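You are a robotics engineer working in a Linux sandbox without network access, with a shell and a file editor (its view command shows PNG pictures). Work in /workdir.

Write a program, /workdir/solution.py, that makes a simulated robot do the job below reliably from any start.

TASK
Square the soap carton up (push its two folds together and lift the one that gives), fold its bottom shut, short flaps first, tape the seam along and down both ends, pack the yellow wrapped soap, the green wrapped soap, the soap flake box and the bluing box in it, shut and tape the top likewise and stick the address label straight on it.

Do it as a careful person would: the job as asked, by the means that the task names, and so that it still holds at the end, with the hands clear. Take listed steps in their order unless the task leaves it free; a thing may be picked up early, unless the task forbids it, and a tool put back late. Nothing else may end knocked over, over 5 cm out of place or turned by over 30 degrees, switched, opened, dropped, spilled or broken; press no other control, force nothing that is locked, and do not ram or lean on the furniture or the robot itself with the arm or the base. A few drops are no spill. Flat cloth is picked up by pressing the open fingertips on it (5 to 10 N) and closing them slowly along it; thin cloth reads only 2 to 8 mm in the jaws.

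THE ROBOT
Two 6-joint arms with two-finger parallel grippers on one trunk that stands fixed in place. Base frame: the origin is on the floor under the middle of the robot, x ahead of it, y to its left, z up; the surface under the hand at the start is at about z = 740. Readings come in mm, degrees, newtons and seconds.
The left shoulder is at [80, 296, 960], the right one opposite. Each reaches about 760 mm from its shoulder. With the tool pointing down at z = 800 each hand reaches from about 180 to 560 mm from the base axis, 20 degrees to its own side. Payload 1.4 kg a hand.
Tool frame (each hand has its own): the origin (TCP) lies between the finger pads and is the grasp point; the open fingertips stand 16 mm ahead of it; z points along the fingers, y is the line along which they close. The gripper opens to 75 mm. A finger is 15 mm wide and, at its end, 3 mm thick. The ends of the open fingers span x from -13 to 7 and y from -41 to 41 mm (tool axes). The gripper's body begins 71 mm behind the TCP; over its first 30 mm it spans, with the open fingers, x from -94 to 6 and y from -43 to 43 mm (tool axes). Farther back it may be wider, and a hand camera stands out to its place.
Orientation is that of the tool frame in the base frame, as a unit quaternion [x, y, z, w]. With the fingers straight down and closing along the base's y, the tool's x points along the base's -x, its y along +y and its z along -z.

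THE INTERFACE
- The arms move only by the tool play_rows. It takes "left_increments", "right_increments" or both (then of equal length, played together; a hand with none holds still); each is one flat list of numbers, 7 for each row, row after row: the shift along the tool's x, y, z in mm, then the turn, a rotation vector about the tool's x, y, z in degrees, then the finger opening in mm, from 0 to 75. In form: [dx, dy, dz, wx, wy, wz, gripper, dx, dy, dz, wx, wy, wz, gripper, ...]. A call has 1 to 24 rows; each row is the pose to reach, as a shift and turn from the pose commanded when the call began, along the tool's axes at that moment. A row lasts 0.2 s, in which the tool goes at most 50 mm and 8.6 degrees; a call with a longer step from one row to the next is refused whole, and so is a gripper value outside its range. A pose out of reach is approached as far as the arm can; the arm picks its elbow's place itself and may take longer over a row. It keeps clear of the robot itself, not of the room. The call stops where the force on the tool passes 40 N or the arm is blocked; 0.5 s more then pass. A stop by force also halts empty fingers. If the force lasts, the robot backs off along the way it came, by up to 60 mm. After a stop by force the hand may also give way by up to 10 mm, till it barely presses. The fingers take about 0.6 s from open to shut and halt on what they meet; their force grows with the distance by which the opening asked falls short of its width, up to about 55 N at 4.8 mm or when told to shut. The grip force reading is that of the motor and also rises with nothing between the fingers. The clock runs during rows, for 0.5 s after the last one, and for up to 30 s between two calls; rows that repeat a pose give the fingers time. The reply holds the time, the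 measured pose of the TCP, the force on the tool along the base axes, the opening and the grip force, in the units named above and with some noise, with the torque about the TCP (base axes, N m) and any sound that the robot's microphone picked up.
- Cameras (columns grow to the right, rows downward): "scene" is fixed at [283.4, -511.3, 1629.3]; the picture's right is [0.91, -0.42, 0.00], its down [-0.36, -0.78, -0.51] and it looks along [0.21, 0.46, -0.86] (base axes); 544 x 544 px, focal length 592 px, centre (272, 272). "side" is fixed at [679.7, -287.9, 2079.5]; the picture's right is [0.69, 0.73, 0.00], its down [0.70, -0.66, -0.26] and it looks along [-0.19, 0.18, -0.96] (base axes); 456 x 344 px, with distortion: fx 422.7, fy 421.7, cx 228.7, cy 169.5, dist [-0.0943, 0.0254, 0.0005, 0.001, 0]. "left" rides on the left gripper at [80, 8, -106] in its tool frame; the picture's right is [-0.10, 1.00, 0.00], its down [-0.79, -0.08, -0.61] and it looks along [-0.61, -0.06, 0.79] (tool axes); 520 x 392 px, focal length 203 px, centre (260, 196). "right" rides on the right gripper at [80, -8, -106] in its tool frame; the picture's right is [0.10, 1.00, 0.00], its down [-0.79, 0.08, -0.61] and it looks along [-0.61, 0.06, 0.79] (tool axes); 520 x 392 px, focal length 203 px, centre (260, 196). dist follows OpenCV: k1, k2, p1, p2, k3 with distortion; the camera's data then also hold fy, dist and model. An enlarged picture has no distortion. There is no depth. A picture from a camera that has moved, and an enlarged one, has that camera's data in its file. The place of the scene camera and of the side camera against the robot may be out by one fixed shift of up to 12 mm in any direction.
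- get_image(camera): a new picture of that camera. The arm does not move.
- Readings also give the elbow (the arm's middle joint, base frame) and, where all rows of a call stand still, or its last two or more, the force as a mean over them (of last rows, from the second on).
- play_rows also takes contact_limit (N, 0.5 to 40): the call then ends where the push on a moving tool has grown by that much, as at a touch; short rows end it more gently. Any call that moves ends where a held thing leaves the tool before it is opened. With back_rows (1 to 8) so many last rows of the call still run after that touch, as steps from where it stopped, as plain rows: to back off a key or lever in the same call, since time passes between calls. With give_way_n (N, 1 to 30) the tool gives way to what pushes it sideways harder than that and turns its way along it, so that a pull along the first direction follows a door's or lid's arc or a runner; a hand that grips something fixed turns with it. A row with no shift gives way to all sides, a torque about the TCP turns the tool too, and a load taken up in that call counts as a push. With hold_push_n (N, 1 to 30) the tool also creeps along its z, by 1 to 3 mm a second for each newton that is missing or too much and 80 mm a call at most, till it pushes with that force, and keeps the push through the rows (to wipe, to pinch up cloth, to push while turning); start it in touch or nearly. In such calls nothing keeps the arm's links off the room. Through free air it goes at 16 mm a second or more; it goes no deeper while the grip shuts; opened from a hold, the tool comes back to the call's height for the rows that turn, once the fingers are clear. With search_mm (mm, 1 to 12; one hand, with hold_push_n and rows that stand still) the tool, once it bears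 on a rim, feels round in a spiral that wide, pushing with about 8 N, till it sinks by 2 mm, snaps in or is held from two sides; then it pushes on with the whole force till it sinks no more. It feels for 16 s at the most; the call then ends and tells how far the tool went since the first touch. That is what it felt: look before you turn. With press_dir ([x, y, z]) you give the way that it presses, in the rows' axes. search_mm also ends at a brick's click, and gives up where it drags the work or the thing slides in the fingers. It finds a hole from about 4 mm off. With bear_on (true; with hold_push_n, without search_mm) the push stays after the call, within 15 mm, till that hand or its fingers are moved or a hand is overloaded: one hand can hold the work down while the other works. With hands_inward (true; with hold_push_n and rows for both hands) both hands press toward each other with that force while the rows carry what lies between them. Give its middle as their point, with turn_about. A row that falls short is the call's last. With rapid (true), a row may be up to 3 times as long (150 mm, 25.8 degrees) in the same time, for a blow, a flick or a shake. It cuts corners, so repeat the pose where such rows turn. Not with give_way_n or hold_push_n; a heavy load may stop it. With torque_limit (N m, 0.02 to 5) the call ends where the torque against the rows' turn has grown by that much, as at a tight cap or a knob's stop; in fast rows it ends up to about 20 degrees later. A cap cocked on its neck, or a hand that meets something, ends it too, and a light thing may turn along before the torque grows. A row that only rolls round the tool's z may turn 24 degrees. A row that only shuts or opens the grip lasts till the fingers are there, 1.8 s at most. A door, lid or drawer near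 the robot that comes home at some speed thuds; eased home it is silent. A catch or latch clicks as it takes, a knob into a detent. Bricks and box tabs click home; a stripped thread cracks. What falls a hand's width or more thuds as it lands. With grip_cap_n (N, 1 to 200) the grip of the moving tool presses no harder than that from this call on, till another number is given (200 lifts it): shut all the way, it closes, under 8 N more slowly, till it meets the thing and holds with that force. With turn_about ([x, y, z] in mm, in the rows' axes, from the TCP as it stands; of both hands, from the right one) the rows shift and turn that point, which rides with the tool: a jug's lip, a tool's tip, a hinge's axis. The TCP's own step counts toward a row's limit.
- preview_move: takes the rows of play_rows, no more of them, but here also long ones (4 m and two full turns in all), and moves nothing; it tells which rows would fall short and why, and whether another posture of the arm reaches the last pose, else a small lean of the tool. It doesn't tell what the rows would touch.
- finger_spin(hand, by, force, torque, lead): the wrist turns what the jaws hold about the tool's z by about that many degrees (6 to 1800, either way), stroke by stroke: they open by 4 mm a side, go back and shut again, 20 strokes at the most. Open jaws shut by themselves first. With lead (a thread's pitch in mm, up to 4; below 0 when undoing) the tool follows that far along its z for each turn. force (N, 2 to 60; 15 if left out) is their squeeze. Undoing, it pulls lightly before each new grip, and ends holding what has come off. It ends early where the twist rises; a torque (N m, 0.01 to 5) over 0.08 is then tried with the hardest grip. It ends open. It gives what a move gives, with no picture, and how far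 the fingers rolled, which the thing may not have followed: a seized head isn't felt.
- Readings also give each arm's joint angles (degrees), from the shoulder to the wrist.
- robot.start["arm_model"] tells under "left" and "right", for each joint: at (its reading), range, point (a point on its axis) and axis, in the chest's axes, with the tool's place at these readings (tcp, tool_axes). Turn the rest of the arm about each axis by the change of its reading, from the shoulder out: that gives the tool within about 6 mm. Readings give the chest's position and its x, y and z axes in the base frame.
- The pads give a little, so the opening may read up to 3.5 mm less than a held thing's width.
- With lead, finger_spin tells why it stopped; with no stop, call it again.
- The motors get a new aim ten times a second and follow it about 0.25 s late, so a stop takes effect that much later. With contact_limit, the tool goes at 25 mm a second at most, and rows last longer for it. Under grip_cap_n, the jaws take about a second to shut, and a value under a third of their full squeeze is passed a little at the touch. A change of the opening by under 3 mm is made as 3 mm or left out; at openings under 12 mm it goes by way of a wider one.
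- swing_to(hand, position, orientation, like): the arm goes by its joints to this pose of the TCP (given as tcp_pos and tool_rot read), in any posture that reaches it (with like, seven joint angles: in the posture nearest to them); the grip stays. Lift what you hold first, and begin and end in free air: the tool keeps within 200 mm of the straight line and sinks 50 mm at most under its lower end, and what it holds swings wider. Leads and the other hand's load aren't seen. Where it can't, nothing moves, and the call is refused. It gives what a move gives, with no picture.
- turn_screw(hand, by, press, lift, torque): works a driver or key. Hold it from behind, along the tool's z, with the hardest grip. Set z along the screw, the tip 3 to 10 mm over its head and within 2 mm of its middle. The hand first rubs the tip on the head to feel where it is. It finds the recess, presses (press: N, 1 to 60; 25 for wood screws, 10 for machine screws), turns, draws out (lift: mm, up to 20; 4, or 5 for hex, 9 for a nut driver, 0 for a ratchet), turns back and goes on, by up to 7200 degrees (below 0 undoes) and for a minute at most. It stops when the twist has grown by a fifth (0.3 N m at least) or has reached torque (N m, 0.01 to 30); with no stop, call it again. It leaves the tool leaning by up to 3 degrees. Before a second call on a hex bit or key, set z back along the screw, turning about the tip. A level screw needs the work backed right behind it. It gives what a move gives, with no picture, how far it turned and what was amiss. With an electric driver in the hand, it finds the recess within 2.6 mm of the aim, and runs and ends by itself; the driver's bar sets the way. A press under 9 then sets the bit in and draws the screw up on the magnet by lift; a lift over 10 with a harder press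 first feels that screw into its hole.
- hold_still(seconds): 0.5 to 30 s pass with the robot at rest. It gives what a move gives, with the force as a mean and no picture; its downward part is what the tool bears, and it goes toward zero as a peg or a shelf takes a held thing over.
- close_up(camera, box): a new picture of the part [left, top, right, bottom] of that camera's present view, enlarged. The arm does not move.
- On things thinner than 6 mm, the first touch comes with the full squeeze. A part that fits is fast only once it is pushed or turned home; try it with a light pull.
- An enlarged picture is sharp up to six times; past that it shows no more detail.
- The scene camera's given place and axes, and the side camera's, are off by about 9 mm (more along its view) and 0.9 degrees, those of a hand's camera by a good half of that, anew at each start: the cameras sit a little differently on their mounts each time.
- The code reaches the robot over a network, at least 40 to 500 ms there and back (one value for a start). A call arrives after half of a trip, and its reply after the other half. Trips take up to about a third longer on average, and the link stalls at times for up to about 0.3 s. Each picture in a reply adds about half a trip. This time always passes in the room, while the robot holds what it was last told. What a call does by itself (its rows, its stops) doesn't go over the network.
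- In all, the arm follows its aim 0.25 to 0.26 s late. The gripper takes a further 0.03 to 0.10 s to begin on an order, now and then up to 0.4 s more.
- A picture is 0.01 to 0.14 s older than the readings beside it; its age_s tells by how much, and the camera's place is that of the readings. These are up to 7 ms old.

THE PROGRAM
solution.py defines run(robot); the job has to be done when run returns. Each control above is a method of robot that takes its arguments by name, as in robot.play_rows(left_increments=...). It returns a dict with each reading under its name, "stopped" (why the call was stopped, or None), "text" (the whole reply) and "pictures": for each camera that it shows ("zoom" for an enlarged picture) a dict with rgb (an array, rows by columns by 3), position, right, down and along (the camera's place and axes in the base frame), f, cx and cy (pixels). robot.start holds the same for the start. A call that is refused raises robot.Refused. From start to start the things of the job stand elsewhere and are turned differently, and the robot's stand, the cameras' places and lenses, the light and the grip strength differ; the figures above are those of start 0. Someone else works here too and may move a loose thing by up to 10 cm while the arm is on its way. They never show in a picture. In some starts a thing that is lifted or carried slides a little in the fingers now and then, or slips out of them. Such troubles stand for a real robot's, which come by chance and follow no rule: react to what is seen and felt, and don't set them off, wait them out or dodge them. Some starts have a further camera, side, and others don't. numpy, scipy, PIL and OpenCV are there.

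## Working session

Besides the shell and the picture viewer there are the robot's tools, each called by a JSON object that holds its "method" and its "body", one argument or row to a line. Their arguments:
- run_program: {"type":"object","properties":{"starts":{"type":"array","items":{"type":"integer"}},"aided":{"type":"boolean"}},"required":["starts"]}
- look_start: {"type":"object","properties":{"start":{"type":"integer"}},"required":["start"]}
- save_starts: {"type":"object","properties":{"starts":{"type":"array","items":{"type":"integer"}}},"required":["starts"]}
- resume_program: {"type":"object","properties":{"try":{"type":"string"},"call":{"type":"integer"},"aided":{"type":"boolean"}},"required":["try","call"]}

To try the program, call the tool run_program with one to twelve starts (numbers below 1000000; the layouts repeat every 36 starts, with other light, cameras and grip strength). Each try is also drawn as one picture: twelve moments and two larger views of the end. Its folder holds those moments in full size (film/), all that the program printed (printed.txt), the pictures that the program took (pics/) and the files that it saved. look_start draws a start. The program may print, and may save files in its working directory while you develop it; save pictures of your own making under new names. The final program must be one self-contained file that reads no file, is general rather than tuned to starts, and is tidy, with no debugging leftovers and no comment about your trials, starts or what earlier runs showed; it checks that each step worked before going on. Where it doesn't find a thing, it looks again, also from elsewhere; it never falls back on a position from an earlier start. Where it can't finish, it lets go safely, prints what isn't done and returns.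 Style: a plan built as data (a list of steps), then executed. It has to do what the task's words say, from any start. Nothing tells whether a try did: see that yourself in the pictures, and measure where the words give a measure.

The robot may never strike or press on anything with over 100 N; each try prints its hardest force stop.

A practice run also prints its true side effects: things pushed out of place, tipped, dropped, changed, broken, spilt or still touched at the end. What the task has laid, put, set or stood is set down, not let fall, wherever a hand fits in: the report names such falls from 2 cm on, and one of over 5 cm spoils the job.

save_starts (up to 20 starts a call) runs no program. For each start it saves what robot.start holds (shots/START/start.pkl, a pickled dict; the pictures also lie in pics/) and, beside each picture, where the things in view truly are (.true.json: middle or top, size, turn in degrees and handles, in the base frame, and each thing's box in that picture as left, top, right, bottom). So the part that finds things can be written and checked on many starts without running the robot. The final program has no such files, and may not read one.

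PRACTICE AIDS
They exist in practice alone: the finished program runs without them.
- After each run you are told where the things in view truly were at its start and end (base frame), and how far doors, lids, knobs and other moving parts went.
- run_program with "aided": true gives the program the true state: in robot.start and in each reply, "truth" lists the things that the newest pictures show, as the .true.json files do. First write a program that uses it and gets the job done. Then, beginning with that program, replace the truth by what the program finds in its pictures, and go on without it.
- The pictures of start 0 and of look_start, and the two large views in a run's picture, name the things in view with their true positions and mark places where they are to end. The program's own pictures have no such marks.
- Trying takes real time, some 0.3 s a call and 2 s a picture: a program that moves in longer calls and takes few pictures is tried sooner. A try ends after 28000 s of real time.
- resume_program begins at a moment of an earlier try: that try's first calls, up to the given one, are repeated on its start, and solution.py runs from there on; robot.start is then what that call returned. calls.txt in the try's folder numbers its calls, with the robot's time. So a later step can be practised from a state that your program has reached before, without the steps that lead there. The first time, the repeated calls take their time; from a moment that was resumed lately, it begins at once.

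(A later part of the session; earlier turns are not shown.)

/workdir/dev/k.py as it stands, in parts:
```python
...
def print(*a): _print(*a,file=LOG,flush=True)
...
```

View /workdir/dev/t.png

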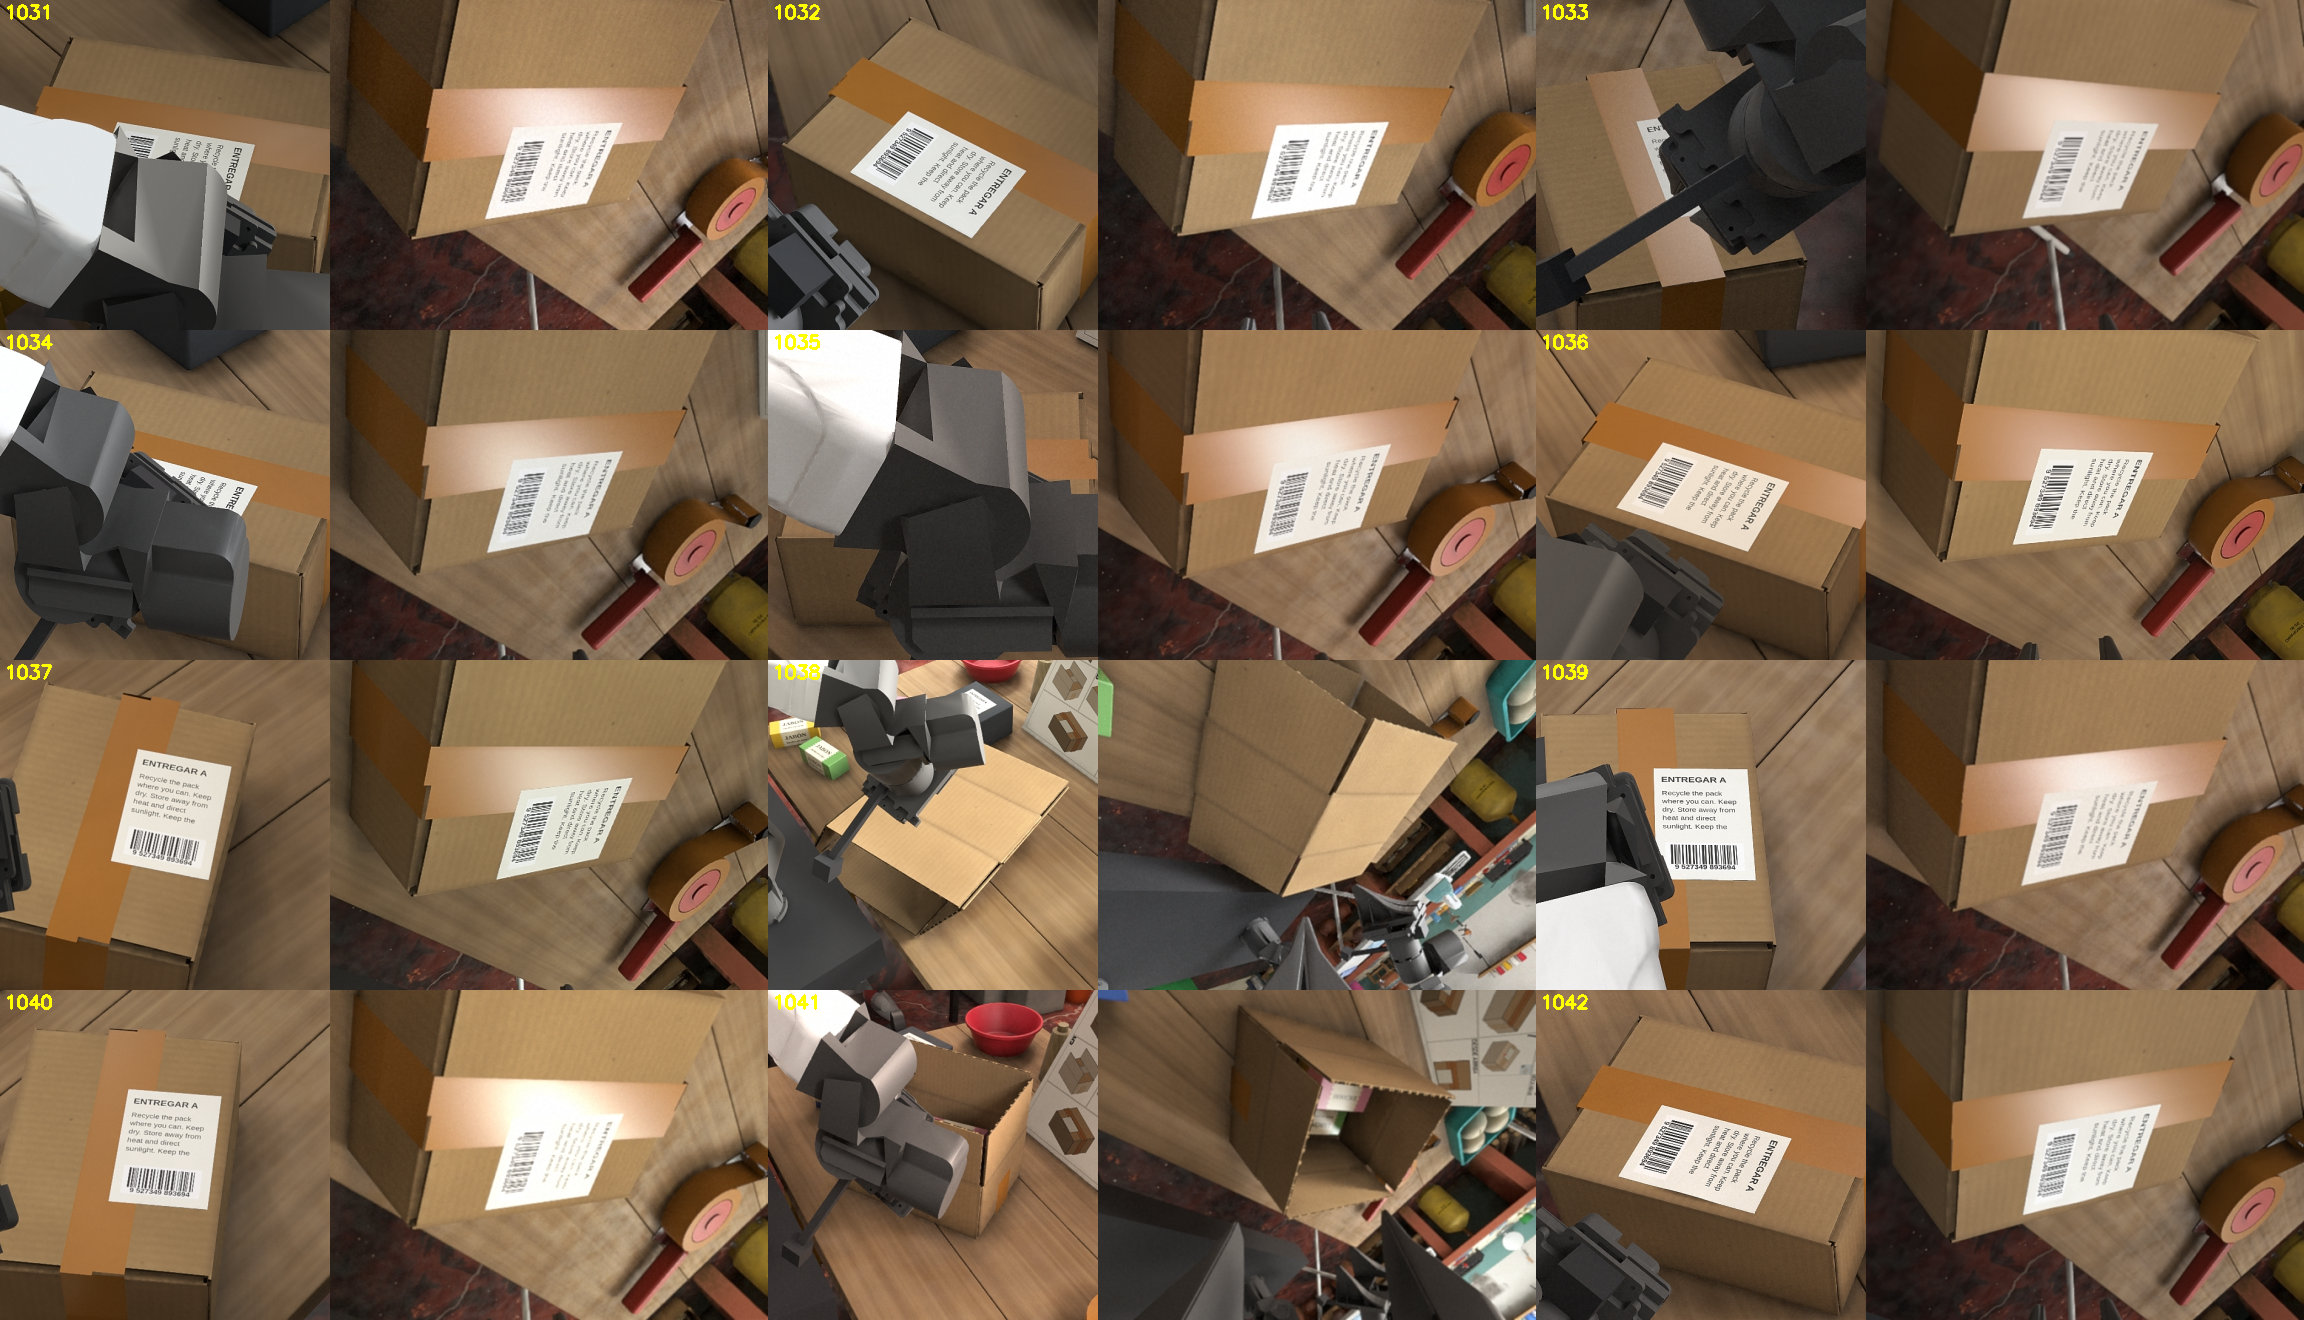

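```bash
cd /workdir && cat src/p_label.py; grep -h "label" runs/0[67]*/log.txt runs/08*/log.txt 2>/dev/null | grep -i "on carton\|lies\|label at\|check" | tail -40 | cut -c1-150
```

```text
# ---------------------------------------------------------------- the label

LABEL_PLACE = Pose((-40, 5, LONG_HINGE + BOARD / 2), rz(-90))


def label_clamp(tilt):
    """The frame of the fingertips on the label's free end, in the label's frame; its x runs down between the pads."""
    return Pose((16 - LABEL[0] / 2, 0, 0), ry(tilt))


def label_grip(swing, side, flipped):
    """The left hand in the frame of its fingertips, swung aside in the plane of the pads."""
    axes = rz(-swing) @ tool_axes((1, 0, 0), (0, -1 if flipped else 1, 0))
    return Pose(vec(0, limited(side, 20), 0) - axes @ vec(0, 0, 16), axes)


def laying_label(job, grip, tilt, forth, up):
    return job.carton.pose @ LABEL_PLACE @ Pose((forth, 0, up)) @ label_clamp(tilt) @ grip


def on_label(job, along, gap=0.0):
    """The closed right hand on the label as it lies on the carton."""
    box = job.carton.pose
    return touching(leaning(box, -25, -22, -60), (box @ LABEL_PLACE)((along, 0, 0)), UP, gap)


def label_plan(job):
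    """The clamp and grip with which the hand keeps clear of the carton, at the feeder and in laying the label."""
    plans = []
    for flipped in (False, True):
        def stances(x):
            clamp, grip = label_clamp(25 + limited(x[2], 18)), label_grip(*x[:2], flipped)
            for back, up in ((55, 18), (25, 0), (0, 0), (50, 80)):
                pose = job.feeder @ Pose((-back, 0, up)) @ clamp @ grip
                yield Stance({"left": pose}, openings={"left": 22}, others=job.carton.blocks())
            for place in ((10, 8, 85), (10, 7, 38), (20, 3, 22), (30, 0, 6), (30, -75, 45)):
                yield Stance({"left": laying_label(job, grip, *place), "right": on_label(job, 42)}, job.carton.blocks())

        x, left = tune(stances, (0, 0, 0), (16, 9, 5), job.obstacles("feeder", "carton"), [(40, 10, 10), (-20, 10, 10)])
        plans.append((left + np.abs(x) @ (0.06, 0, 0.2) + 2 * flipped, label_clamp(25 + limited(x[2], 18)), label_grip(*x[:2], flipped)))
        log('  label', flipped, x, round(left, 1))  # DEV
    return min(plans, key=lambda plan: plan[0])[1:]


def take_label(job):
    rig = job.rig
    for _ in range(3):
        expected, (clamp, grip) = job.feeder, label_plan(job)
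        grasp = clamp @ grip
        job.travel({"left": expected @ Pose((-55, 0, 18)) @ grasp}, {"left": 22}, rest=2)
        pose = see_close(job, label_model(), expected, 180, "left")
        job.feeder = pose or search(job, find_label, "label")
        if pose and sum(pose.gap(expected)) < 18:
            break
    else:
        raise Trouble("the label does not stay in place")
    for back, step in ((25, 15), (0, 8)):
        pose = job.feeder @ Pose((-back, 0, 0)) @ grasp
        rig.go("left", pose, step=step, rest=1)
        rig.settle("left", pose)
    rig.set_grip("left", 0, rest=4, grip_cap_n=200)
    st(rig, 'label grip')  # DEV
    offset = job.feeder.inv()(rig.pose("left").p) - grasp.p
    balls = np.array([(x, y, (-57 - x) / 3, 14) for x in (-20, 15, 48) for y in (-26, 0, 26)])
    job.take_up("left", "label", label_clamp(25) @ grip.shifted(offset * (1, 1, 0)), balls)
    rig.go("left", *[job.feeder @ Pose((-back, 0, up)) @ grasp for back, up in ((10, 10), (25, 25), (40, 45), (50, 80))], step=8)
    st(rig, 'label off')  # DEV
    if rig.opening("left") < 0.15 and see_close(job, label_model(), job.feeder, 180, "left", THING_MATCH + 0.1):
        job.let_be("left", None)
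        raise Trouble("the fingers missed the label")


def stick_label(job):
    """The left hand lays the label's far end on the carton, the right presses it on, and then all of it."""
    rig = job.rig
    if "left" not in job.holding:
        take_label(job)
    laying = functools.partial(laying_label, job, label_clamp(25).inv() @ job.holding["left"][1])
    finger = functools.partial(on_label, job)

    def press(along):
        rig.go("right", finger(along, 20), finger(along), pushing("right", finger(along), -6 * UP), step=13, rest=2)

    approach(job, lambda: ({"left": laying(10, 8, 85), "right": finger(110, 60)}, None), {"right": 0})
    rig.go("left", laying(10, 8, 62), step=12, rest=1)
    rig.settle("left", laying(10, 8, 62), within=1)
    lag = Pose(rig.aim["left"].p - rig.pose("left").p)
    rig.go("left", *[lag @ laying(*place) for place in ((10, 7, 38), (20, 3, 22), (30, 0, 6))], step=7, rest=1)
    press(42)
    rig.set_grip("left", 14, rest=2)
    job.let_be("left", None)
    rig.go("left", laying(30, -15, 6), step=5)
    rig.go("left", laying(30, -40, 8), laying(30, -75, 45), step=15)
    for along in (14, -14, -43):
        rig.go("right", rig.pose("right").shifted(10 * UP), step=14)
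        press(along)
    rig.go("right", finger(-43, 30), finger(20, 80), step=20)


def check_label(job):
    stand_back(job)
    see_carton(job)
    goal = job.carton.pose @ LABEL_PLACE
    model = Model([Block(Pose(), LABEL)], 10)
    model.add_spots("white", 1.0, np.linspace(-50, 50, 8), (-33, 33), [0.2])
    pose, match = best_fit(job.rig.look_at(goal.p, 260), model, [goal], 140, 32, 30)
    log('label on carton', goal.inv()(pose.p), goal.gap(pose), match)  # DEV
    if match < THING_MATCH or goal.gap(pose)[1] > 8:
        raise Trouble("the label does not lie straight on the carton")
DONE 23 check the label call 896 t=1708.3 real 2621 cpu 296
--- 23 check the label
label on carton [ 3.3 -4.1  0. ] (np.float64(5.220153254455275), np.float64(2.610460717205218)) 0.7405762968131524
DONE 23 check the label call 830 t=1696.2 real 2658 cpu 335
--- 23 check the label
label on carton [0.3 1.6 0. ] (np.float64(1.6770509831248424), np.float64(0.6526151793013044)) 0.7317646196321302
DONE 23 check the label call 722 t=1527.7 real 2567 cpu 286
--- 23 check the label
label on carton [3.5 2.1 0. ] (np.float64(4.038873605350878), np.float64(0.6526151793013071)) 0.6505589939138235
DONE 23 check the label call 660 t=1217.3 real 1745 cpu 204
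--- 23 check the label
label on carton [-0.1 -2.7  0. ] (np.float64(2.704163456597992), np.float64(0.652615179301301)) 0.5368004088176838
DONE 23 check the label call 689 t=1243.6 real 1937 cpu 314
--- 23 check the label
label on carton [11.3 -1.5  0. ] (np.float64(11.404494727957044), np.float64(0.6526151793013006)) 0.5192690783781991
DONE 23 check the label call 710 t=1500.7 real 2111 cpu 329
--- 23 check the label
label on carton [3.2 2.3 0. ] (np.float64(3.952847075210474), np.float64(0.0)) 0.7015561117084834
DONE 23 check the label call 717 t=1260.2 real 1819 cpu 229
--- 23 check the label
label on carton [ 4.1 -2.8  0. ] (np.float64(5.0), np.float64(0.0)) 0.7712143051631889
DONE 23 check the label call 726 t=1183.4 real 1788 cpu 250
--- 23 check the label
label on carton [ 6.9 -7.9  0. ] (np.float64(10.494045930907678), np.float64(1.305230358602606)) 0.5309303423356156
DONE 23 check the label call 659 t=1242.7 real 1923 cpu 294
--- 23 check the label
label on carton [ 0.6 -0.4  0. ] (np.float64(0.75), np.float64(0.6526151793013044)) 0.7699103507325911
DONE 23 check the label call 670 t=1364.3 real 1825 cpu 209
--- 23 check the label
label on carton [2.8 1.8 0. ] (np.float64(3.3541019662496847), np.float64(0.6526151793013044)) 0.8597866268433432
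DONE 23 check the label call 662 t=1239.5 real 1747 cpu 194
--- 23 check the label
label on carton [10.7  1.5  0. ] (np.float64(10.796411440844592), np.float64(0.6526151793013)) 0.7794926814657818
DONE 23 check the label call 712 t=1293.0 real 2039 cpu 337
--- 23 check the label
label on carton [3.6 0.1 0. ] (np.float64(3.553167600887974), np.float64(0.6526151793013021)) 0.7631744644701012
DONE 23 check the label call 749 t=1294.0 real 1901 cpu 231
--- 23 check the label
label on carton [ 4.3 -1.4  0. ] (np.float64(4.5069390943299865), np.float64(0.652615179301301)) 0.8420307088178353
DONE 23 check the label call 654 t=1382.9 real 1891 cpu 196
```

```bash
cd /workdir && python3 -c "
import cv2
im=cv2.imread('runs/083_start1034/film.png'); print(im.shape); h=im.shape[0]; cv2.imwrite('dev/t.png', im[int(h*0.5):])"
```

```text
(1000, 1280, 3)
```

View /workdir/dev/t.png

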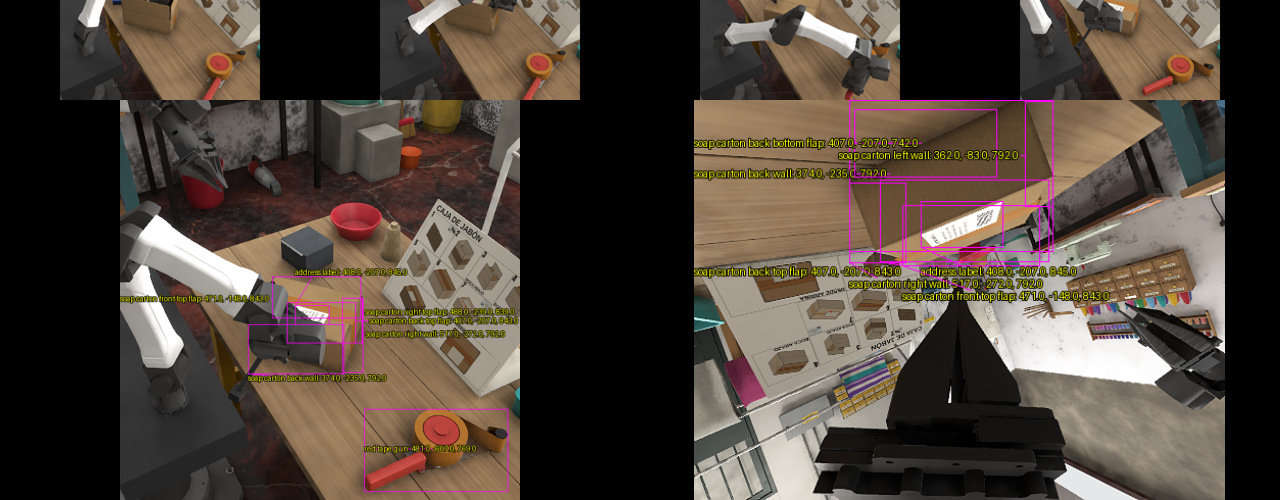

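{"method": "run_program", "body": {
  "starts": [1043,1044,1045,1046,1047,1048,1049,1050,1051,1052,1053,1054]
}}

```text
start 1043: the program crashed; ended at 920 s after 508 calls; force stops 0; side effects: soap carton right top is still touched; picture: runs/087_start1043/film.png
truly, at the start (base frame, mm): soap carton middle [433.0, -142.0, 742.0], turned -95.0 degrees; wrapped soap middle [564.0, 37.0, 759.0], turned -137.0 degrees; soap carton inside top [389.0, -138.0, 828.0], turned -95.0 degrees; wrapped soap middle [468.0, 100.0, 759.0], turned -83.0 degrees; soap flake box middle [563.0, 216.0, 759.0], turned 166.0 degrees; bluing box middle [702.0, -70.0, 756.0], turned -27.0 degrees; address label middle [677.0, 132.0, 815.0], turned -85.0 degrees; soap carton front bottom flap middle [340.0, -134.0, 742.0], turned to 0.0 degrees (shut 90.0, open 0.0); soap carton left bottom flap middle [347.0, -99.0, 749.0], turned to 0.0 degrees (shut 90.0, open 0.0); soap carton left wall middle [436.0, -107.0, 749.0], turned to 2.0 degrees (shut 90.0, open 0.0); soap carton back bottom flap middle [324.0, -303.0, 752.0], turned to 0.0 degrees (shut 90.0, open 0.0); soap carton back wall middle [418.0, -312.0, 752.0], turned to 178.0 degrees (shut 90.0, open 0.0); soap carton right bottom flap middle [325.0, -338.0, 745.0], turned to -0.0 degrees (shut 90.0, open 0.0); soap carton right wall middle [415.0, -347.0, 745.0], turned to 2.0 degrees (shut 90.0, open 0.0); soap carton front top flap middle [527.0, -151.0, 742.0], turned to 0.0 degrees (shut 90.0, open 0.0); soap carton left top flap middle [526.0, -116.0, 749.0], turned to 0.0 degrees (shut 90.0, open 0.0)
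truly, at the end (base frame, mm): soap carton middle [498.0, -138.0, 792.0], turned -53.0 degrees; wrapped soap middle [469.0, -183.0, 765.0], turned 127.0 degrees; wrapped soap middle [411.0, -225.0, 765.0], turned 126.0 degrees; soap flake box middle [467.0, -183.0, 803.0], turned -54.0 degrees; bluing box middle [410.0, -226.0, 800.0], turned 128.0 degrees; address label middle [677.0, 132.0, 815.0], turned -85.0 degrees; soap carton right top flap middle [477.0, -255.0, 832.0], turned to 99.5 degrees (shut 90.0, open 0.0); soap carton right wall middle [503.0, -289.0, 792.0], turned to 88.8 degrees (shut 90.0, open 0.0); soap carton back top flap middle [362.0, -244.0, 886.0], turned to 1.0 degrees (shut 90.0, open 0.0); soap carton back wall middle [362.0, -245.0, 792.0], turned to 91.2 degrees (shut 90.0, open 0.0); soap carton front top flap middle [499.0, -137.0, 886.0], turned to -1.4 degrees (shut 90.0, open 0.0); soap carton back bottom flap middle [396.0, -219.0, 742.0], turned to 90.1 degrees (shut 90.0, open 0.0); soap carton front bottom flap middle [464.0, -164.0, 742.0], turned to 90.1 degrees (shut 90.0, open 0.0); soap carton left top flap middle [383.0, -127.0, 828.0], turned to 104.6 degrees (shut 90.0, open 0.0); soap carton left bottom flap middle [383.0, -128.0, 751.0], turned to 97.8 degrees (shut 90.0, open 0.0); soap carton left wall middle [357.0, -94.0, 792.0], turned to 88.8 degrees (shut 90.0, open 0.0)
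truly, parts that move: soap carton front bottom flap turns from 90 (shut) to 0 (open) degrees: 0 at the start, -1.2 to 90.8 on the way, 90.1 at the end; soap carton left bottom flap turns from 90 (shut) to 0 (open) degrees: 0 at the start, 0 to 172 on the way, 97.8 at the end; soap carton left wall turns from 90 (shut) to 0 (open) degrees: 2 at the start, 2 to 135 on the way, 88.8 at the end; soap carton back bottom flap turns from 90 (shut) to 0 (open) degrees: 0 at the start, -2.7 to 90.7 on the way, 90.1 at the end; soap carton back wall turns from 90 (shut) to 0 (open) degrees: 178 at the start, 45 to 178 on the way, 91.2 at the end; soap carton right bottom flap turns from 90 (shut) to 0 (open) degrees: -0 at the start, -0 to 172 on the way, 89.8 at the end; soap carton right wall turns from 90 (shut) to 0 (open) degrees: 2 at the start, 2 to 135 on the way, 88.8 at the end; soap carton front top flap turns from 90 (shut) to 0 (open) degrees: 0 at the start, -1.4 to 1.5 on the way, -1.4 at the end
Traceback (most recent call last):
  File "solution.py", line 2816, in run
    if not job.mishaps and attempt(what, step, job, *arguments):
                           ~~~~~~~^^^^^^^^^^^^^^^^^^^^^^^^^^^^^
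  File "solution.py", line 2805, in attempt
    step(*arguments)
    ~~~~^^^^^^^^^^^^
  File "solution.py", line 2279, in fold_short_flaps
    see_carton(job, *doubtful, *["right"] * (height > 8), reach=24, swing=8)
                                ~~~~~~~~~~^~~~~~~~~~~~~~
TypeError: can't multiply sequence by non-int of type 'numpy.bool'

start 1044: the program crashed; ended at 986 s after 485 calls; force stops 0; side effects: soap carton right top is still touched; picture: runs/087_start1044/film.png
truly, at the start (base frame, mm): soap carton middle [400.0, -65.0, 742.0], turned -90.0 degrees; wrapped soap middle [345.0, 318.0, 759.0], turned -5.0 degrees; soap carton inside top [355.0, -65.0, 828.0], turned -90.0 degrees; wrapped soap middle [252.0, 228.0, 759.0], turned -19.0 degrees; soap flake box middle [425.0, 140.0, 759.0], turned 0.0 degrees; bluing box middle [449.0, 272.0, 756.0], turned -96.0 degrees; address label middle [545.0, 195.0, 815.0], turned -90.0 degrees; soap carton left bottom flap middle [310.0, -30.0, 749.0], turned to 0.0 degrees (shut 90.0, open 0.0); soap carton front bottom flap middle [306.0, -65.0, 742.0], turned to 0.0 degrees (shut 90.0, open 0.0); soap carton left wall middle [400.0, -30.0, 749.0], turned to 2.0 degrees (shut 90.0, open 0.0); soap carton back bottom flap middle [306.0, -235.0, 752.0], turned to 0.0 degrees (shut 90.0, open 0.0); label feeder middle [571.0, 195.0, 777.0], turned -90.0 degrees; soap carton left top flap middle [490.0, -30.0, 749.0], turned to 0.0 degrees (shut 90.0, open 0.0); soap carton back wall middle [400.0, -235.0, 752.0], turned to 178.0 degrees (shut 90.0, open 0.0); soap carton right bottom flap middle [310.0, -270.0, 745.0], turned to -0.0 degrees (shut 90.0, open 0.0); soap carton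 front top flap middle [494.0, -65.0, 742.0], turned to 0.0 degrees (shut 90.0, open 0.0)
truly, at the end (base frame, mm): soap carton middle [486.0, -138.0, 792.0], turned -56.0 degrees; wrapped soap middle [449.0, -183.0, 765.0], turned 122.0 degrees; soap carton inside top [413.0, -186.0, 748.0], turned -56.0 degrees; wrapped soap middle [386.0, -222.0, 765.0], turned 122.0 degrees; soap flake box middle [452.0, -182.0, 803.0], turned 122.0 degrees; bluing box middle [391.0, -222.0, 800.0], turned -56.0 degrees; address label middle [545.0, 195.0, 815.0], turned -90.0 degrees; soap carton right top flap middle [457.0, -252.0, 832.0], turned to 99.5 degrees (shut 90.0, open 0.0); soap carton right wall middle [481.0, -288.0, 792.0], turned to 90.0 degrees (shut 90.0, open 0.0); soap carton right bottom flap middle [457.0, -252.0, 745.0], turned to 89.8 degrees (shut 90.0, open 0.0); soap carton back top flap middle [341.0, -234.0, 886.0], turned to 0.2 degrees (shut 90.0, open 0.0); soap carton back wall middle [341.0, -234.0, 792.0], turned to 90.0 degrees (shut 90.0, open 0.0); soap carton front top flap middle [485.0, -139.0, 886.0], turned to 1.0 degrees (shut 90.0, open 0.0); soap carton back bottom flap middle [377.0, -210.0, 742.0], turned to 90.1 degrees (shut 90.0, open 0.0); soap carton front bottom flap middle [450.0, -162.0, 742.0], turned to 90.1 degrees (shut 90.0, open 0.0); soap carton left top flap middle [369.0, -120.0, 828.0], turned to 105.1 degrees (shut 90.0, open 0.0)
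truly, parts that move: soap carton left bottom flap turns from 90 (shut) to 0 (open) degrees: 0 at the start, 0 to 172 on the way, 98.1 at the end; soap carton front bottom flap turns from 90 (shut) to 0 (open) degrees: 0 at the start, 0 to 91 on the way, 90.1 at the end; soap carton left wall turns from 90 (shut) to 0 (open) degrees: 2 at the start, 2 to 135 on the way, 90 at the end; soap carton back bottom flap turns from 90 (shut) to 0 (open) degrees: 0 at the start, 0 to 90.9 on the way, 90.1 at the end; soap carton left top flap turns from 90 (shut) to 0 (open) degrees: 0 at the start, 0 to 172 on the way, 105.1 at the end; soap carton back wall turns from 90 (shut) to 0 (open) degrees: 178 at the start, 45 to 178 on the way, 90 at the end; soap carton right bottom flap turns from 90 (shut) to 0 (open) degrees: -0 at the start, -0 to 172 on the way, 89.8 at the end; soap carton front top flap turns from 90 (shut) to 0 (open) degrees: 0 at the start, 0 to 1.6 on the way, 1 at the end
pack the yellow wrapped soap: stopped: stopped in row 4 (right hand): the held thing left the tool; the commanded pose is now the measured one
pack the soap flake box: stopped: stopped in row 6 (left hand): the held thing left the tool; the commanded pose is now the measured one
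Traceback (most recent call last):
  File "solution.py", line 2816, in run
    if not job.mishaps and attempt(what, step, job, *arguments):
                           ~~~~~~~^^^^^^^^^^^^^^^^^^^^^^^^^^^^^
  File "solution.py", line 2805, in attempt
    step(*arguments)
    ~~~~^^^^^^^^^^^^
  File "solution.py", line 2279, in fold_short_flaps
    see_carton(job, *doubtful, *["right"] * (height > 8), reach=24, swing=8)
                                ~~~~~~~~~~^~~~~~~~~~~~~~
TypeError: can't multiply sequence by non-int of type 'numpy.bool'

start 1045: the program crashed; ended at 1152 s after 530 calls; force stops 0; side effects: soap carton right top is still touched; picture: runs/087_start1045/film.png
truly, at the start (base frame, mm): soap carton middle [448.0, -150.0, 742.0], turned -84.0 degrees; wrapped soap middle [374.0, 199.0, 759.0], turned -93.0 degrees; soap carton inside top [404.0, -155.0, 828.0], turned -84.0 degrees; wrapped soap middle [598.0, 207.0, 759.0], turned 152.0 degrees; soap flake box middle [429.0, 49.0, 759.0], turned -112.0 degrees; bluing box middle [529.0, 54.0, 756.0], turned 117.0 degrees; address label middle [630.0, 73.0, 815.0], turned -95.0 degrees; soap carton left bottom flap middle [355.0, -125.0, 749.0], turned to 0.0 degrees (shut 90.0, open 0.0); soap carton front bottom flap middle [355.0, -160.0, 742.0], turned to 0.0 degrees (shut 90.0, open 0.0); soap carton left wall middle [445.0, -115.0, 749.0], turned to 2.0 degrees (shut 90.0, open 0.0); soap carton back bottom flap middle [374.0, -329.0, 752.0], turned to 0.0 degrees (shut 90.0, open 0.0); soap carton left top flap middle [534.0, -105.0, 749.0], turned to 0.0 degrees (shut 90.0, open 0.0); soap carton back wall middle [467.0, -319.0, 752.0], turned to 178.0 degrees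 (shut 90.0, open 0.0); soap carton front top flap middle [542.0, -140.0, 742.0], turned to 0.0 degrees (shut 90.0, open 0.0); soap carton back top flap middle [560.0, -309.0, 752.0], turned to 0.0 degrees (shut 90.0, open 0.0); label feeder middle [655.0, 70.0, 777.0], turned -95.0 degrees
truly, at the end (base frame, mm): soap carton middle [507.0, -121.0, 792.0], turned -55.0 degrees; wrapped soap middle [477.0, -169.0, 765.0], turned -53.0 degrees; wrapped soap middle [416.0, -208.0, 765.0], turned -55.0 degrees; soap flake box middle [476.0, -166.0, 803.0], turned 124.0 degrees; bluing box middle [418.0, -209.0, 800.0], turned -54.0 degrees; address label middle [630.0, 73.0, 815.0], turned -95.0 degrees; soap carton right top flap middle [483.0, -238.0, 832.0], turned to 99.5 degrees (shut 90.0, open 0.0); soap carton right wall middle [508.0, -272.0, 792.0], turned to 88.1 degrees (shut 90.0, open 0.0); soap carton right bottom flap middle [482.0, -238.0, 745.0], turned to 89.8 degrees (shut 90.0, open 0.0); soap carton back top flap middle [369.0, -225.0, 886.0], turned to 0.3 degrees (shut 90.0, open 0.0); soap carton back wall middle [369.0, -226.0, 792.0], turned to 91.9 degrees (shut 90.0, open 0.0); soap carton front top flap middle [506.0, -121.0, 886.0], turned to 0.9 degrees (shut 90.0, open 0.0); soap carton back bottom flap middle [404.0, -201.0, 742.0], turned to 90.0 degrees (shut 90.0, open 0.0); soap carton front bottom flap middle [472.0, -146.0, 742.0], turned to 90.1 degrees (shut 90.0, open 0.0); soap carton left top flap middle [392.0, -107.0, 828.0], turned to 105.1 degrees (shut 90.0, open 0.0); soap carton left bottom flap middle [393.0, -108.0, 751.0], turned to 97.8 degrees (shut 90.0, open 0.0)
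truly, parts that move: soap carton left bottom flap turns from 90 (shut) to 0 (open) degrees: 0 at the start, 0 to 172 on the way, 97.8 at the end; soap carton front bottom flap turns from 90 (shut) to 0 (open) degrees: 0 at the start, -2.4 to 90.6 on the way, 90.1 at the end; soap carton left wall turns from 90 (shut) to 0 (open) degrees: 2 at the start, 2 to 135 on the way, 88.1 at the end; soap carton back bottom flap turns from 90 (shut) to 0 (open) degrees: 0 at the start, 0 to 90.6 on the way, 90 at the end; soap carton left top flap turns from 90 (shut) to 0 (open) degrees: 0 at the start, 0 to 172 on the way, 105.1 at the end; soap carton back wall turns from 90 (shut) to 0 (open) degrees: 178 at the start, 45 to 178 on the way, 91.9 at the end; soap carton front top flap turns from 90 (shut) to 0 (open) degrees: 0 at the start, 0 to 1.6 on the way, 0.9 at the end; soap carton back top flap turns from 90 (shut) to 0 (open) degrees: 0 at the start, 0 to 1.3 on the way, 0.3 at the end
turn it upright: the carton is not to be seen as it should stand
pack the yellow wrapped soap: stopped: stopped in row 16 (left hand): the held thing left the tool; the commanded pose is now the measured one
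Traceback (most recent call last):
  File "solution.py", line 2816, in run
    if not job.mishaps and attempt(what, step, job, *arguments):
                           ~~~~~~~^^^^^^^^^^^^^^^^^^^^^^^^^^^^^
  File "solution.py", line 2805, in attempt
    step(*arguments)
    ~~~~^^^^^^^^^^^^
  File "solution.py", line 2279, in fold_short_flaps
    see_carton(job, *doubtful, *["right"] * (height > 8), reach=24, swing=8)
                                ~~~~~~~~~~^~~~~~~~~~~~~~
TypeError: can't multiply sequence by non-int of type 'numpy.bool'

start 1046: the program crashed; ended at 893 s after 444 calls; force stops 0; side effects: soap carton right top is still touched; picture: runs/087_start1046/film.png
truly, at the start (base frame, mm): soap carton middle [496.0, -214.0, 742.0], turned -84.0 degrees; wrapped soap middle [510.0, 161.0, 759.0], turned -49.0 degrees; soap carton inside top [452.0, -219.0, 828.0], turned -84.0 degrees; wrapped soap middle [328.0, -54.0, 759.0], turned -176.0 degrees; soap flake box middle [351.0, 194.0, 759.0], turned 128.0 degrees; bluing box middle [352.0, 73.0, 756.0], turned -64.0 degrees; address label middle [633.0, 57.0, 815.0], turned -89.0 degrees; soap carton left bottom flap middle [403.0, -189.0, 749.0], turned to 0.0 degrees (shut 90.0, open 0.0); soap carton front bottom flap middle [403.0, -224.0, 742.0], turned to 0.0 degrees (shut 90.0, open 0.0); soap carton left wall middle [493.0, -179.0, 749.0], turned to 2.0 degrees (shut 90.0, open 0.0); soap carton back bottom flap middle [421.0, -393.0, 752.0], turned to 0.0 degrees (shut 90.0, open 0.0); soap carton left top flap middle [582.0, -170.0, 749.0], turned to 0.0 degrees (shut 90.0, open 0.0); soap carton front top flap middle [590.0, -205.0, 742.0], turned to 0.0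 degrees (shut 90.0, open 0.0); soap carton back wall middle [514.0, -383.0, 752.0], turned to 178.0 degrees (shut 90.0, open 0.0); soap carton back top flap middle [607.0, -374.0, 752.0], turned to -0.0 degrees (shut 90.0, open 0.0)
truly, at the end (base frame, mm): soap carton middle [505.0, -134.0, 792.0], turned -56.0 degrees; wrapped soap middle [478.0, -180.0, 765.0], turned -55.0 degrees; wrapped soap middle [414.0, -221.0, 765.0], turned -56.0 degrees; soap flake box middle [473.0, -178.0, 803.0], turned 122.0 degrees; bluing box middle [416.0, -220.0, 800.0], turned 123.0 degrees; address label middle [633.0, 57.0, 815.0], turned -89.0 degrees; soap carton right top flap middle [477.0, -251.0, 832.0], turned to 99.4 degrees (shut 90.0, open 0.0); soap carton right wall middle [501.0, -286.0, 792.0], turned to 88.2 degrees (shut 90.0, open 0.0); soap carton right bottom flap middle [477.0, -250.0, 745.0], turned to 89.8 degrees (shut 90.0, open 0.0); soap carton back top flap middle [363.0, -234.0, 886.0], turned to 0.3 degrees (shut 90.0, open 0.0); soap carton back wall middle [363.0, -234.0, 792.0], turned to 91.8 degrees (shut 90.0, open 0.0); soap carton front top flap middle [505.0, -134.0, 886.0], turned to 0.0 degrees (shut 90.0, open 0.0); soap carton back bottom flap middle [399.0, -210.0, 742.0], turned to 90.0 degrees (shut 90.0, open 0.0); soap carton front bottom flap middle [469.0, -158.0, 742.0], turned to 90.1 degrees (shut 90.0, open 0.0); soap carton left top flap middle [391.0, -117.0, 828.0], turned to 104.8 degrees (shut 90.0, open 0.0); soap carton left bottom flap middle [391.0, -118.0, 751.0], turned to 97.7 degrees (shut 90.0, open 0.0)
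truly, parts that move: soap carton left bottom flap turns from 90 (shut) to 0 (open) degrees: 0 at the start, 0 to 172 on the way, 97.7 at the end; soap carton front bottom flap turns from 90 (shut) to 0 (open) degrees: 0 at the start, -0.3 to 90.6 on the way, 90.1 at the end; soap carton left wall turns from 90 (shut) to 0 (open) degrees: 2 at the start, 2 to 135 on the way, 88.2 at the end; soap carton back bottom flap turns from 90 (shut) to 0 (open) degrees: 0 at the start, -1.6 to 90.6 on the way, 90 at the end; soap carton left top flap turns from 90 (shut) to 0 (open) degrees: 0 at the start, -0.3 to 172 on the way, 104.8 at the end; soap carton front top flap turns from 90 (shut) to 0 (open) degrees: 0 at the start, 0 to 1.5 on the way, 0 at the end; soap carton back wall turns from 90 (shut) to 0 (open) degrees: 178 at the start, 45 to 178 on the way, 91.8 at the end; soap carton back top flap turns from 90 (shut) to 0 (open) degrees: -0 at the start, -0 to 1.1 on the way, 0.3 at the end
Traceback (most recent call last):
  File "solution.py", line 2816, in run
    if not job.mishaps and attempt(what, step, job, *arguments):
                           ~~~~~~~^^^^^^^^^^^^^^^^^^^^^^^^^^^^^
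  File "solution.py", line 2805, in attempt
    step(*arguments)
    ~~~~^^^^^^^^^^^^
  File "solution.py", line 2279, in fold_short_flaps
    see_carton(job, *doubtful, *["right"] * (height > 8), reach=24, swing=8)
                                ~~~~~~~~~~^~~~~~~~~~~~~~
TypeError: can't multiply sequence by non-int of type 'numpy.bool'

start 1047: the program crashed; ended at 962 s after 462 calls; force stops 0; side effects: soap carton right top is still touched; picture: runs/087_start1047/film.png
truly, at the start (base frame, mm): wrapped soap middle [344.0, -10.0, 759.0], turned -73.0 degrees; soap carton inside top [381.0, -213.0, 828.0], turned -92.0 degrees; wrapped soap middle [346.0, 176.0, 759.0], turned -72.0 degrees; soap flake box middle [468.0, -20.0, 759.0], turned 24.0 degrees; bluing box middle [458.0, 89.0, 756.0], turned 156.0 degrees; address label middle [589.0, 108.0, 815.0], turned -104.0 degrees; soap carton left bottom flap middle [337.0, -176.0, 749.0], turned to 0.0 degrees (shut 90.0, open 0.0); soap carton front bottom flap middle [332.0, -211.0, 742.0], turned to 0.0 degrees (shut 90.0, open 0.0); soap carton left wall middle [427.0, -179.0, 749.0], turned to 2.0 degrees (shut 90.0, open 0.0); soap carton left top flap middle [517.0, -182.0, 749.0], turned to 0.0 degrees (shut 90.0, open 0.0); soap carton front top flap middle [520.0, -217.0, 742.0], turned to 0.0 degrees (shut 90.0, open 0.0); soap carton back bottom flap middle [327.0, -381.0, 752.0], turned to 0.0 degrees (shut 90.0, open 0.0); soap carton back wall middle [420.0, -384.0, 752.0], turned to 178.0 degrees (shut 90.0, open 0.0); soap carton right bottom flap middle [329.0, -416.0, 745.0], turned to -0.0 degrees (shut 90.0, open 0.0); soap carton right wall middle [419.0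, -419.0, 745.0], turned to 2.0 degrees (shut 90.0, open 0.0); soap carton back top flap middle [514.0, -387.0, 752.0], turned to 0.0 degrees (shut 90.0, open 0.0)
truly, at the end (base frame, mm): soap carton middle [508.0, -128.0, 792.0], turned -53.0 degrees; wrapped soap middle [488.0, -173.0, 765.0], turned -49.0 degrees; wrapped soap middle [433.0, -213.0, 765.0], turned 122.0 degrees; soap flake box middle [482.0, -175.0, 803.0], turned 127.0 degrees; bluing box middle [425.0, -216.0, 800.0], turned -51.0 degrees; address label middle [589.0, 108.0, 815.0], turned -104.0 degrees; soap carton right top flap middle [488.0, -247.0, 832.0], turned to 99.5 degrees (shut 90.0, open 0.0); soap carton right wall middle [515.0, -280.0, 792.0], turned to 88.1 degrees (shut 90.0, open 0.0); soap carton right bottom flap middle [488.0, -246.0, 745.0], turned to 89.8 degrees (shut 90.0, open 0.0); soap carton back top flap middle [374.0, -238.0, 886.0], turned to 1.0 degrees (shut 90.0, open 0.0); soap carton back wall middle [374.0, -238.0, 792.0], turned to 91.9 degrees (shut 90.0, open 0.0); soap carton front top flap middle [509.0, -128.0, 886.0], turned to -1.3 degrees (shut 90.0, open 0.0); soap carton back bottom flap middle [408.0, -212.0, 742.0], turned to 90.1 degrees (shut 90.0, open 0.0); soap carton front bottom flap middle [474.0, -155.0, 742.0], turned to 90.1 degrees (shut 90.0, open 0.0); soap carton left top flap middle [393.0, -119.0, 828.0], turned to 105.1 degrees (shut 90.0, open 0.0); soap carton left bottom flap middle [394.0, -120.0, 752.0], turned to 98.0 degrees (shut 90.0, open 0.0)
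truly, parts that move: soap carton left bottom flap turns from 90 (shut) to 0 (open) degrees: 0 at the start, 0 to 172 on the way, 98 at the end; soap carton front bottom flap turns from 90 (shut) to 0 (open) degrees: 0 at the start, -1.5 to 90.6 on the way, 90.1 at the end; soap carton left wall turns from 90 (shut) to 0 (open) degrees: 2 at the start, 2 to 135 on the way, 88.1 at the end; soap carton left top flap turns from 90 (shut) to 0 (open) degrees: 0 at the start, 0 to 172 on the way, 105.1 at the end; soap carton front top flap turns from 90 (shut) to 0 (open) degrees: 0 at the start, -3.9 to 1.2 on the way, -1.3 at the end; soap carton back bottom flap turns from 90 (shut) to 0 (open) degrees: 0 at the start, -1.4 to 90.6 on the way, 90.1 at the end; soap carton back wall turns from 90 (shut) to 0 (open) degrees: 178 at the start, 45 to 178 on the way, 91.9 at the end; soap carton right bottom flap turns from 90 (shut) to 0 (open) degrees: -0 at the start, -0 to 172 on the way, 89.8 at the end
Traceback (most recent call last):
  File "solution.py", line 2816, in run
    if not job.mishaps and attempt(what, step, job, *arguments):
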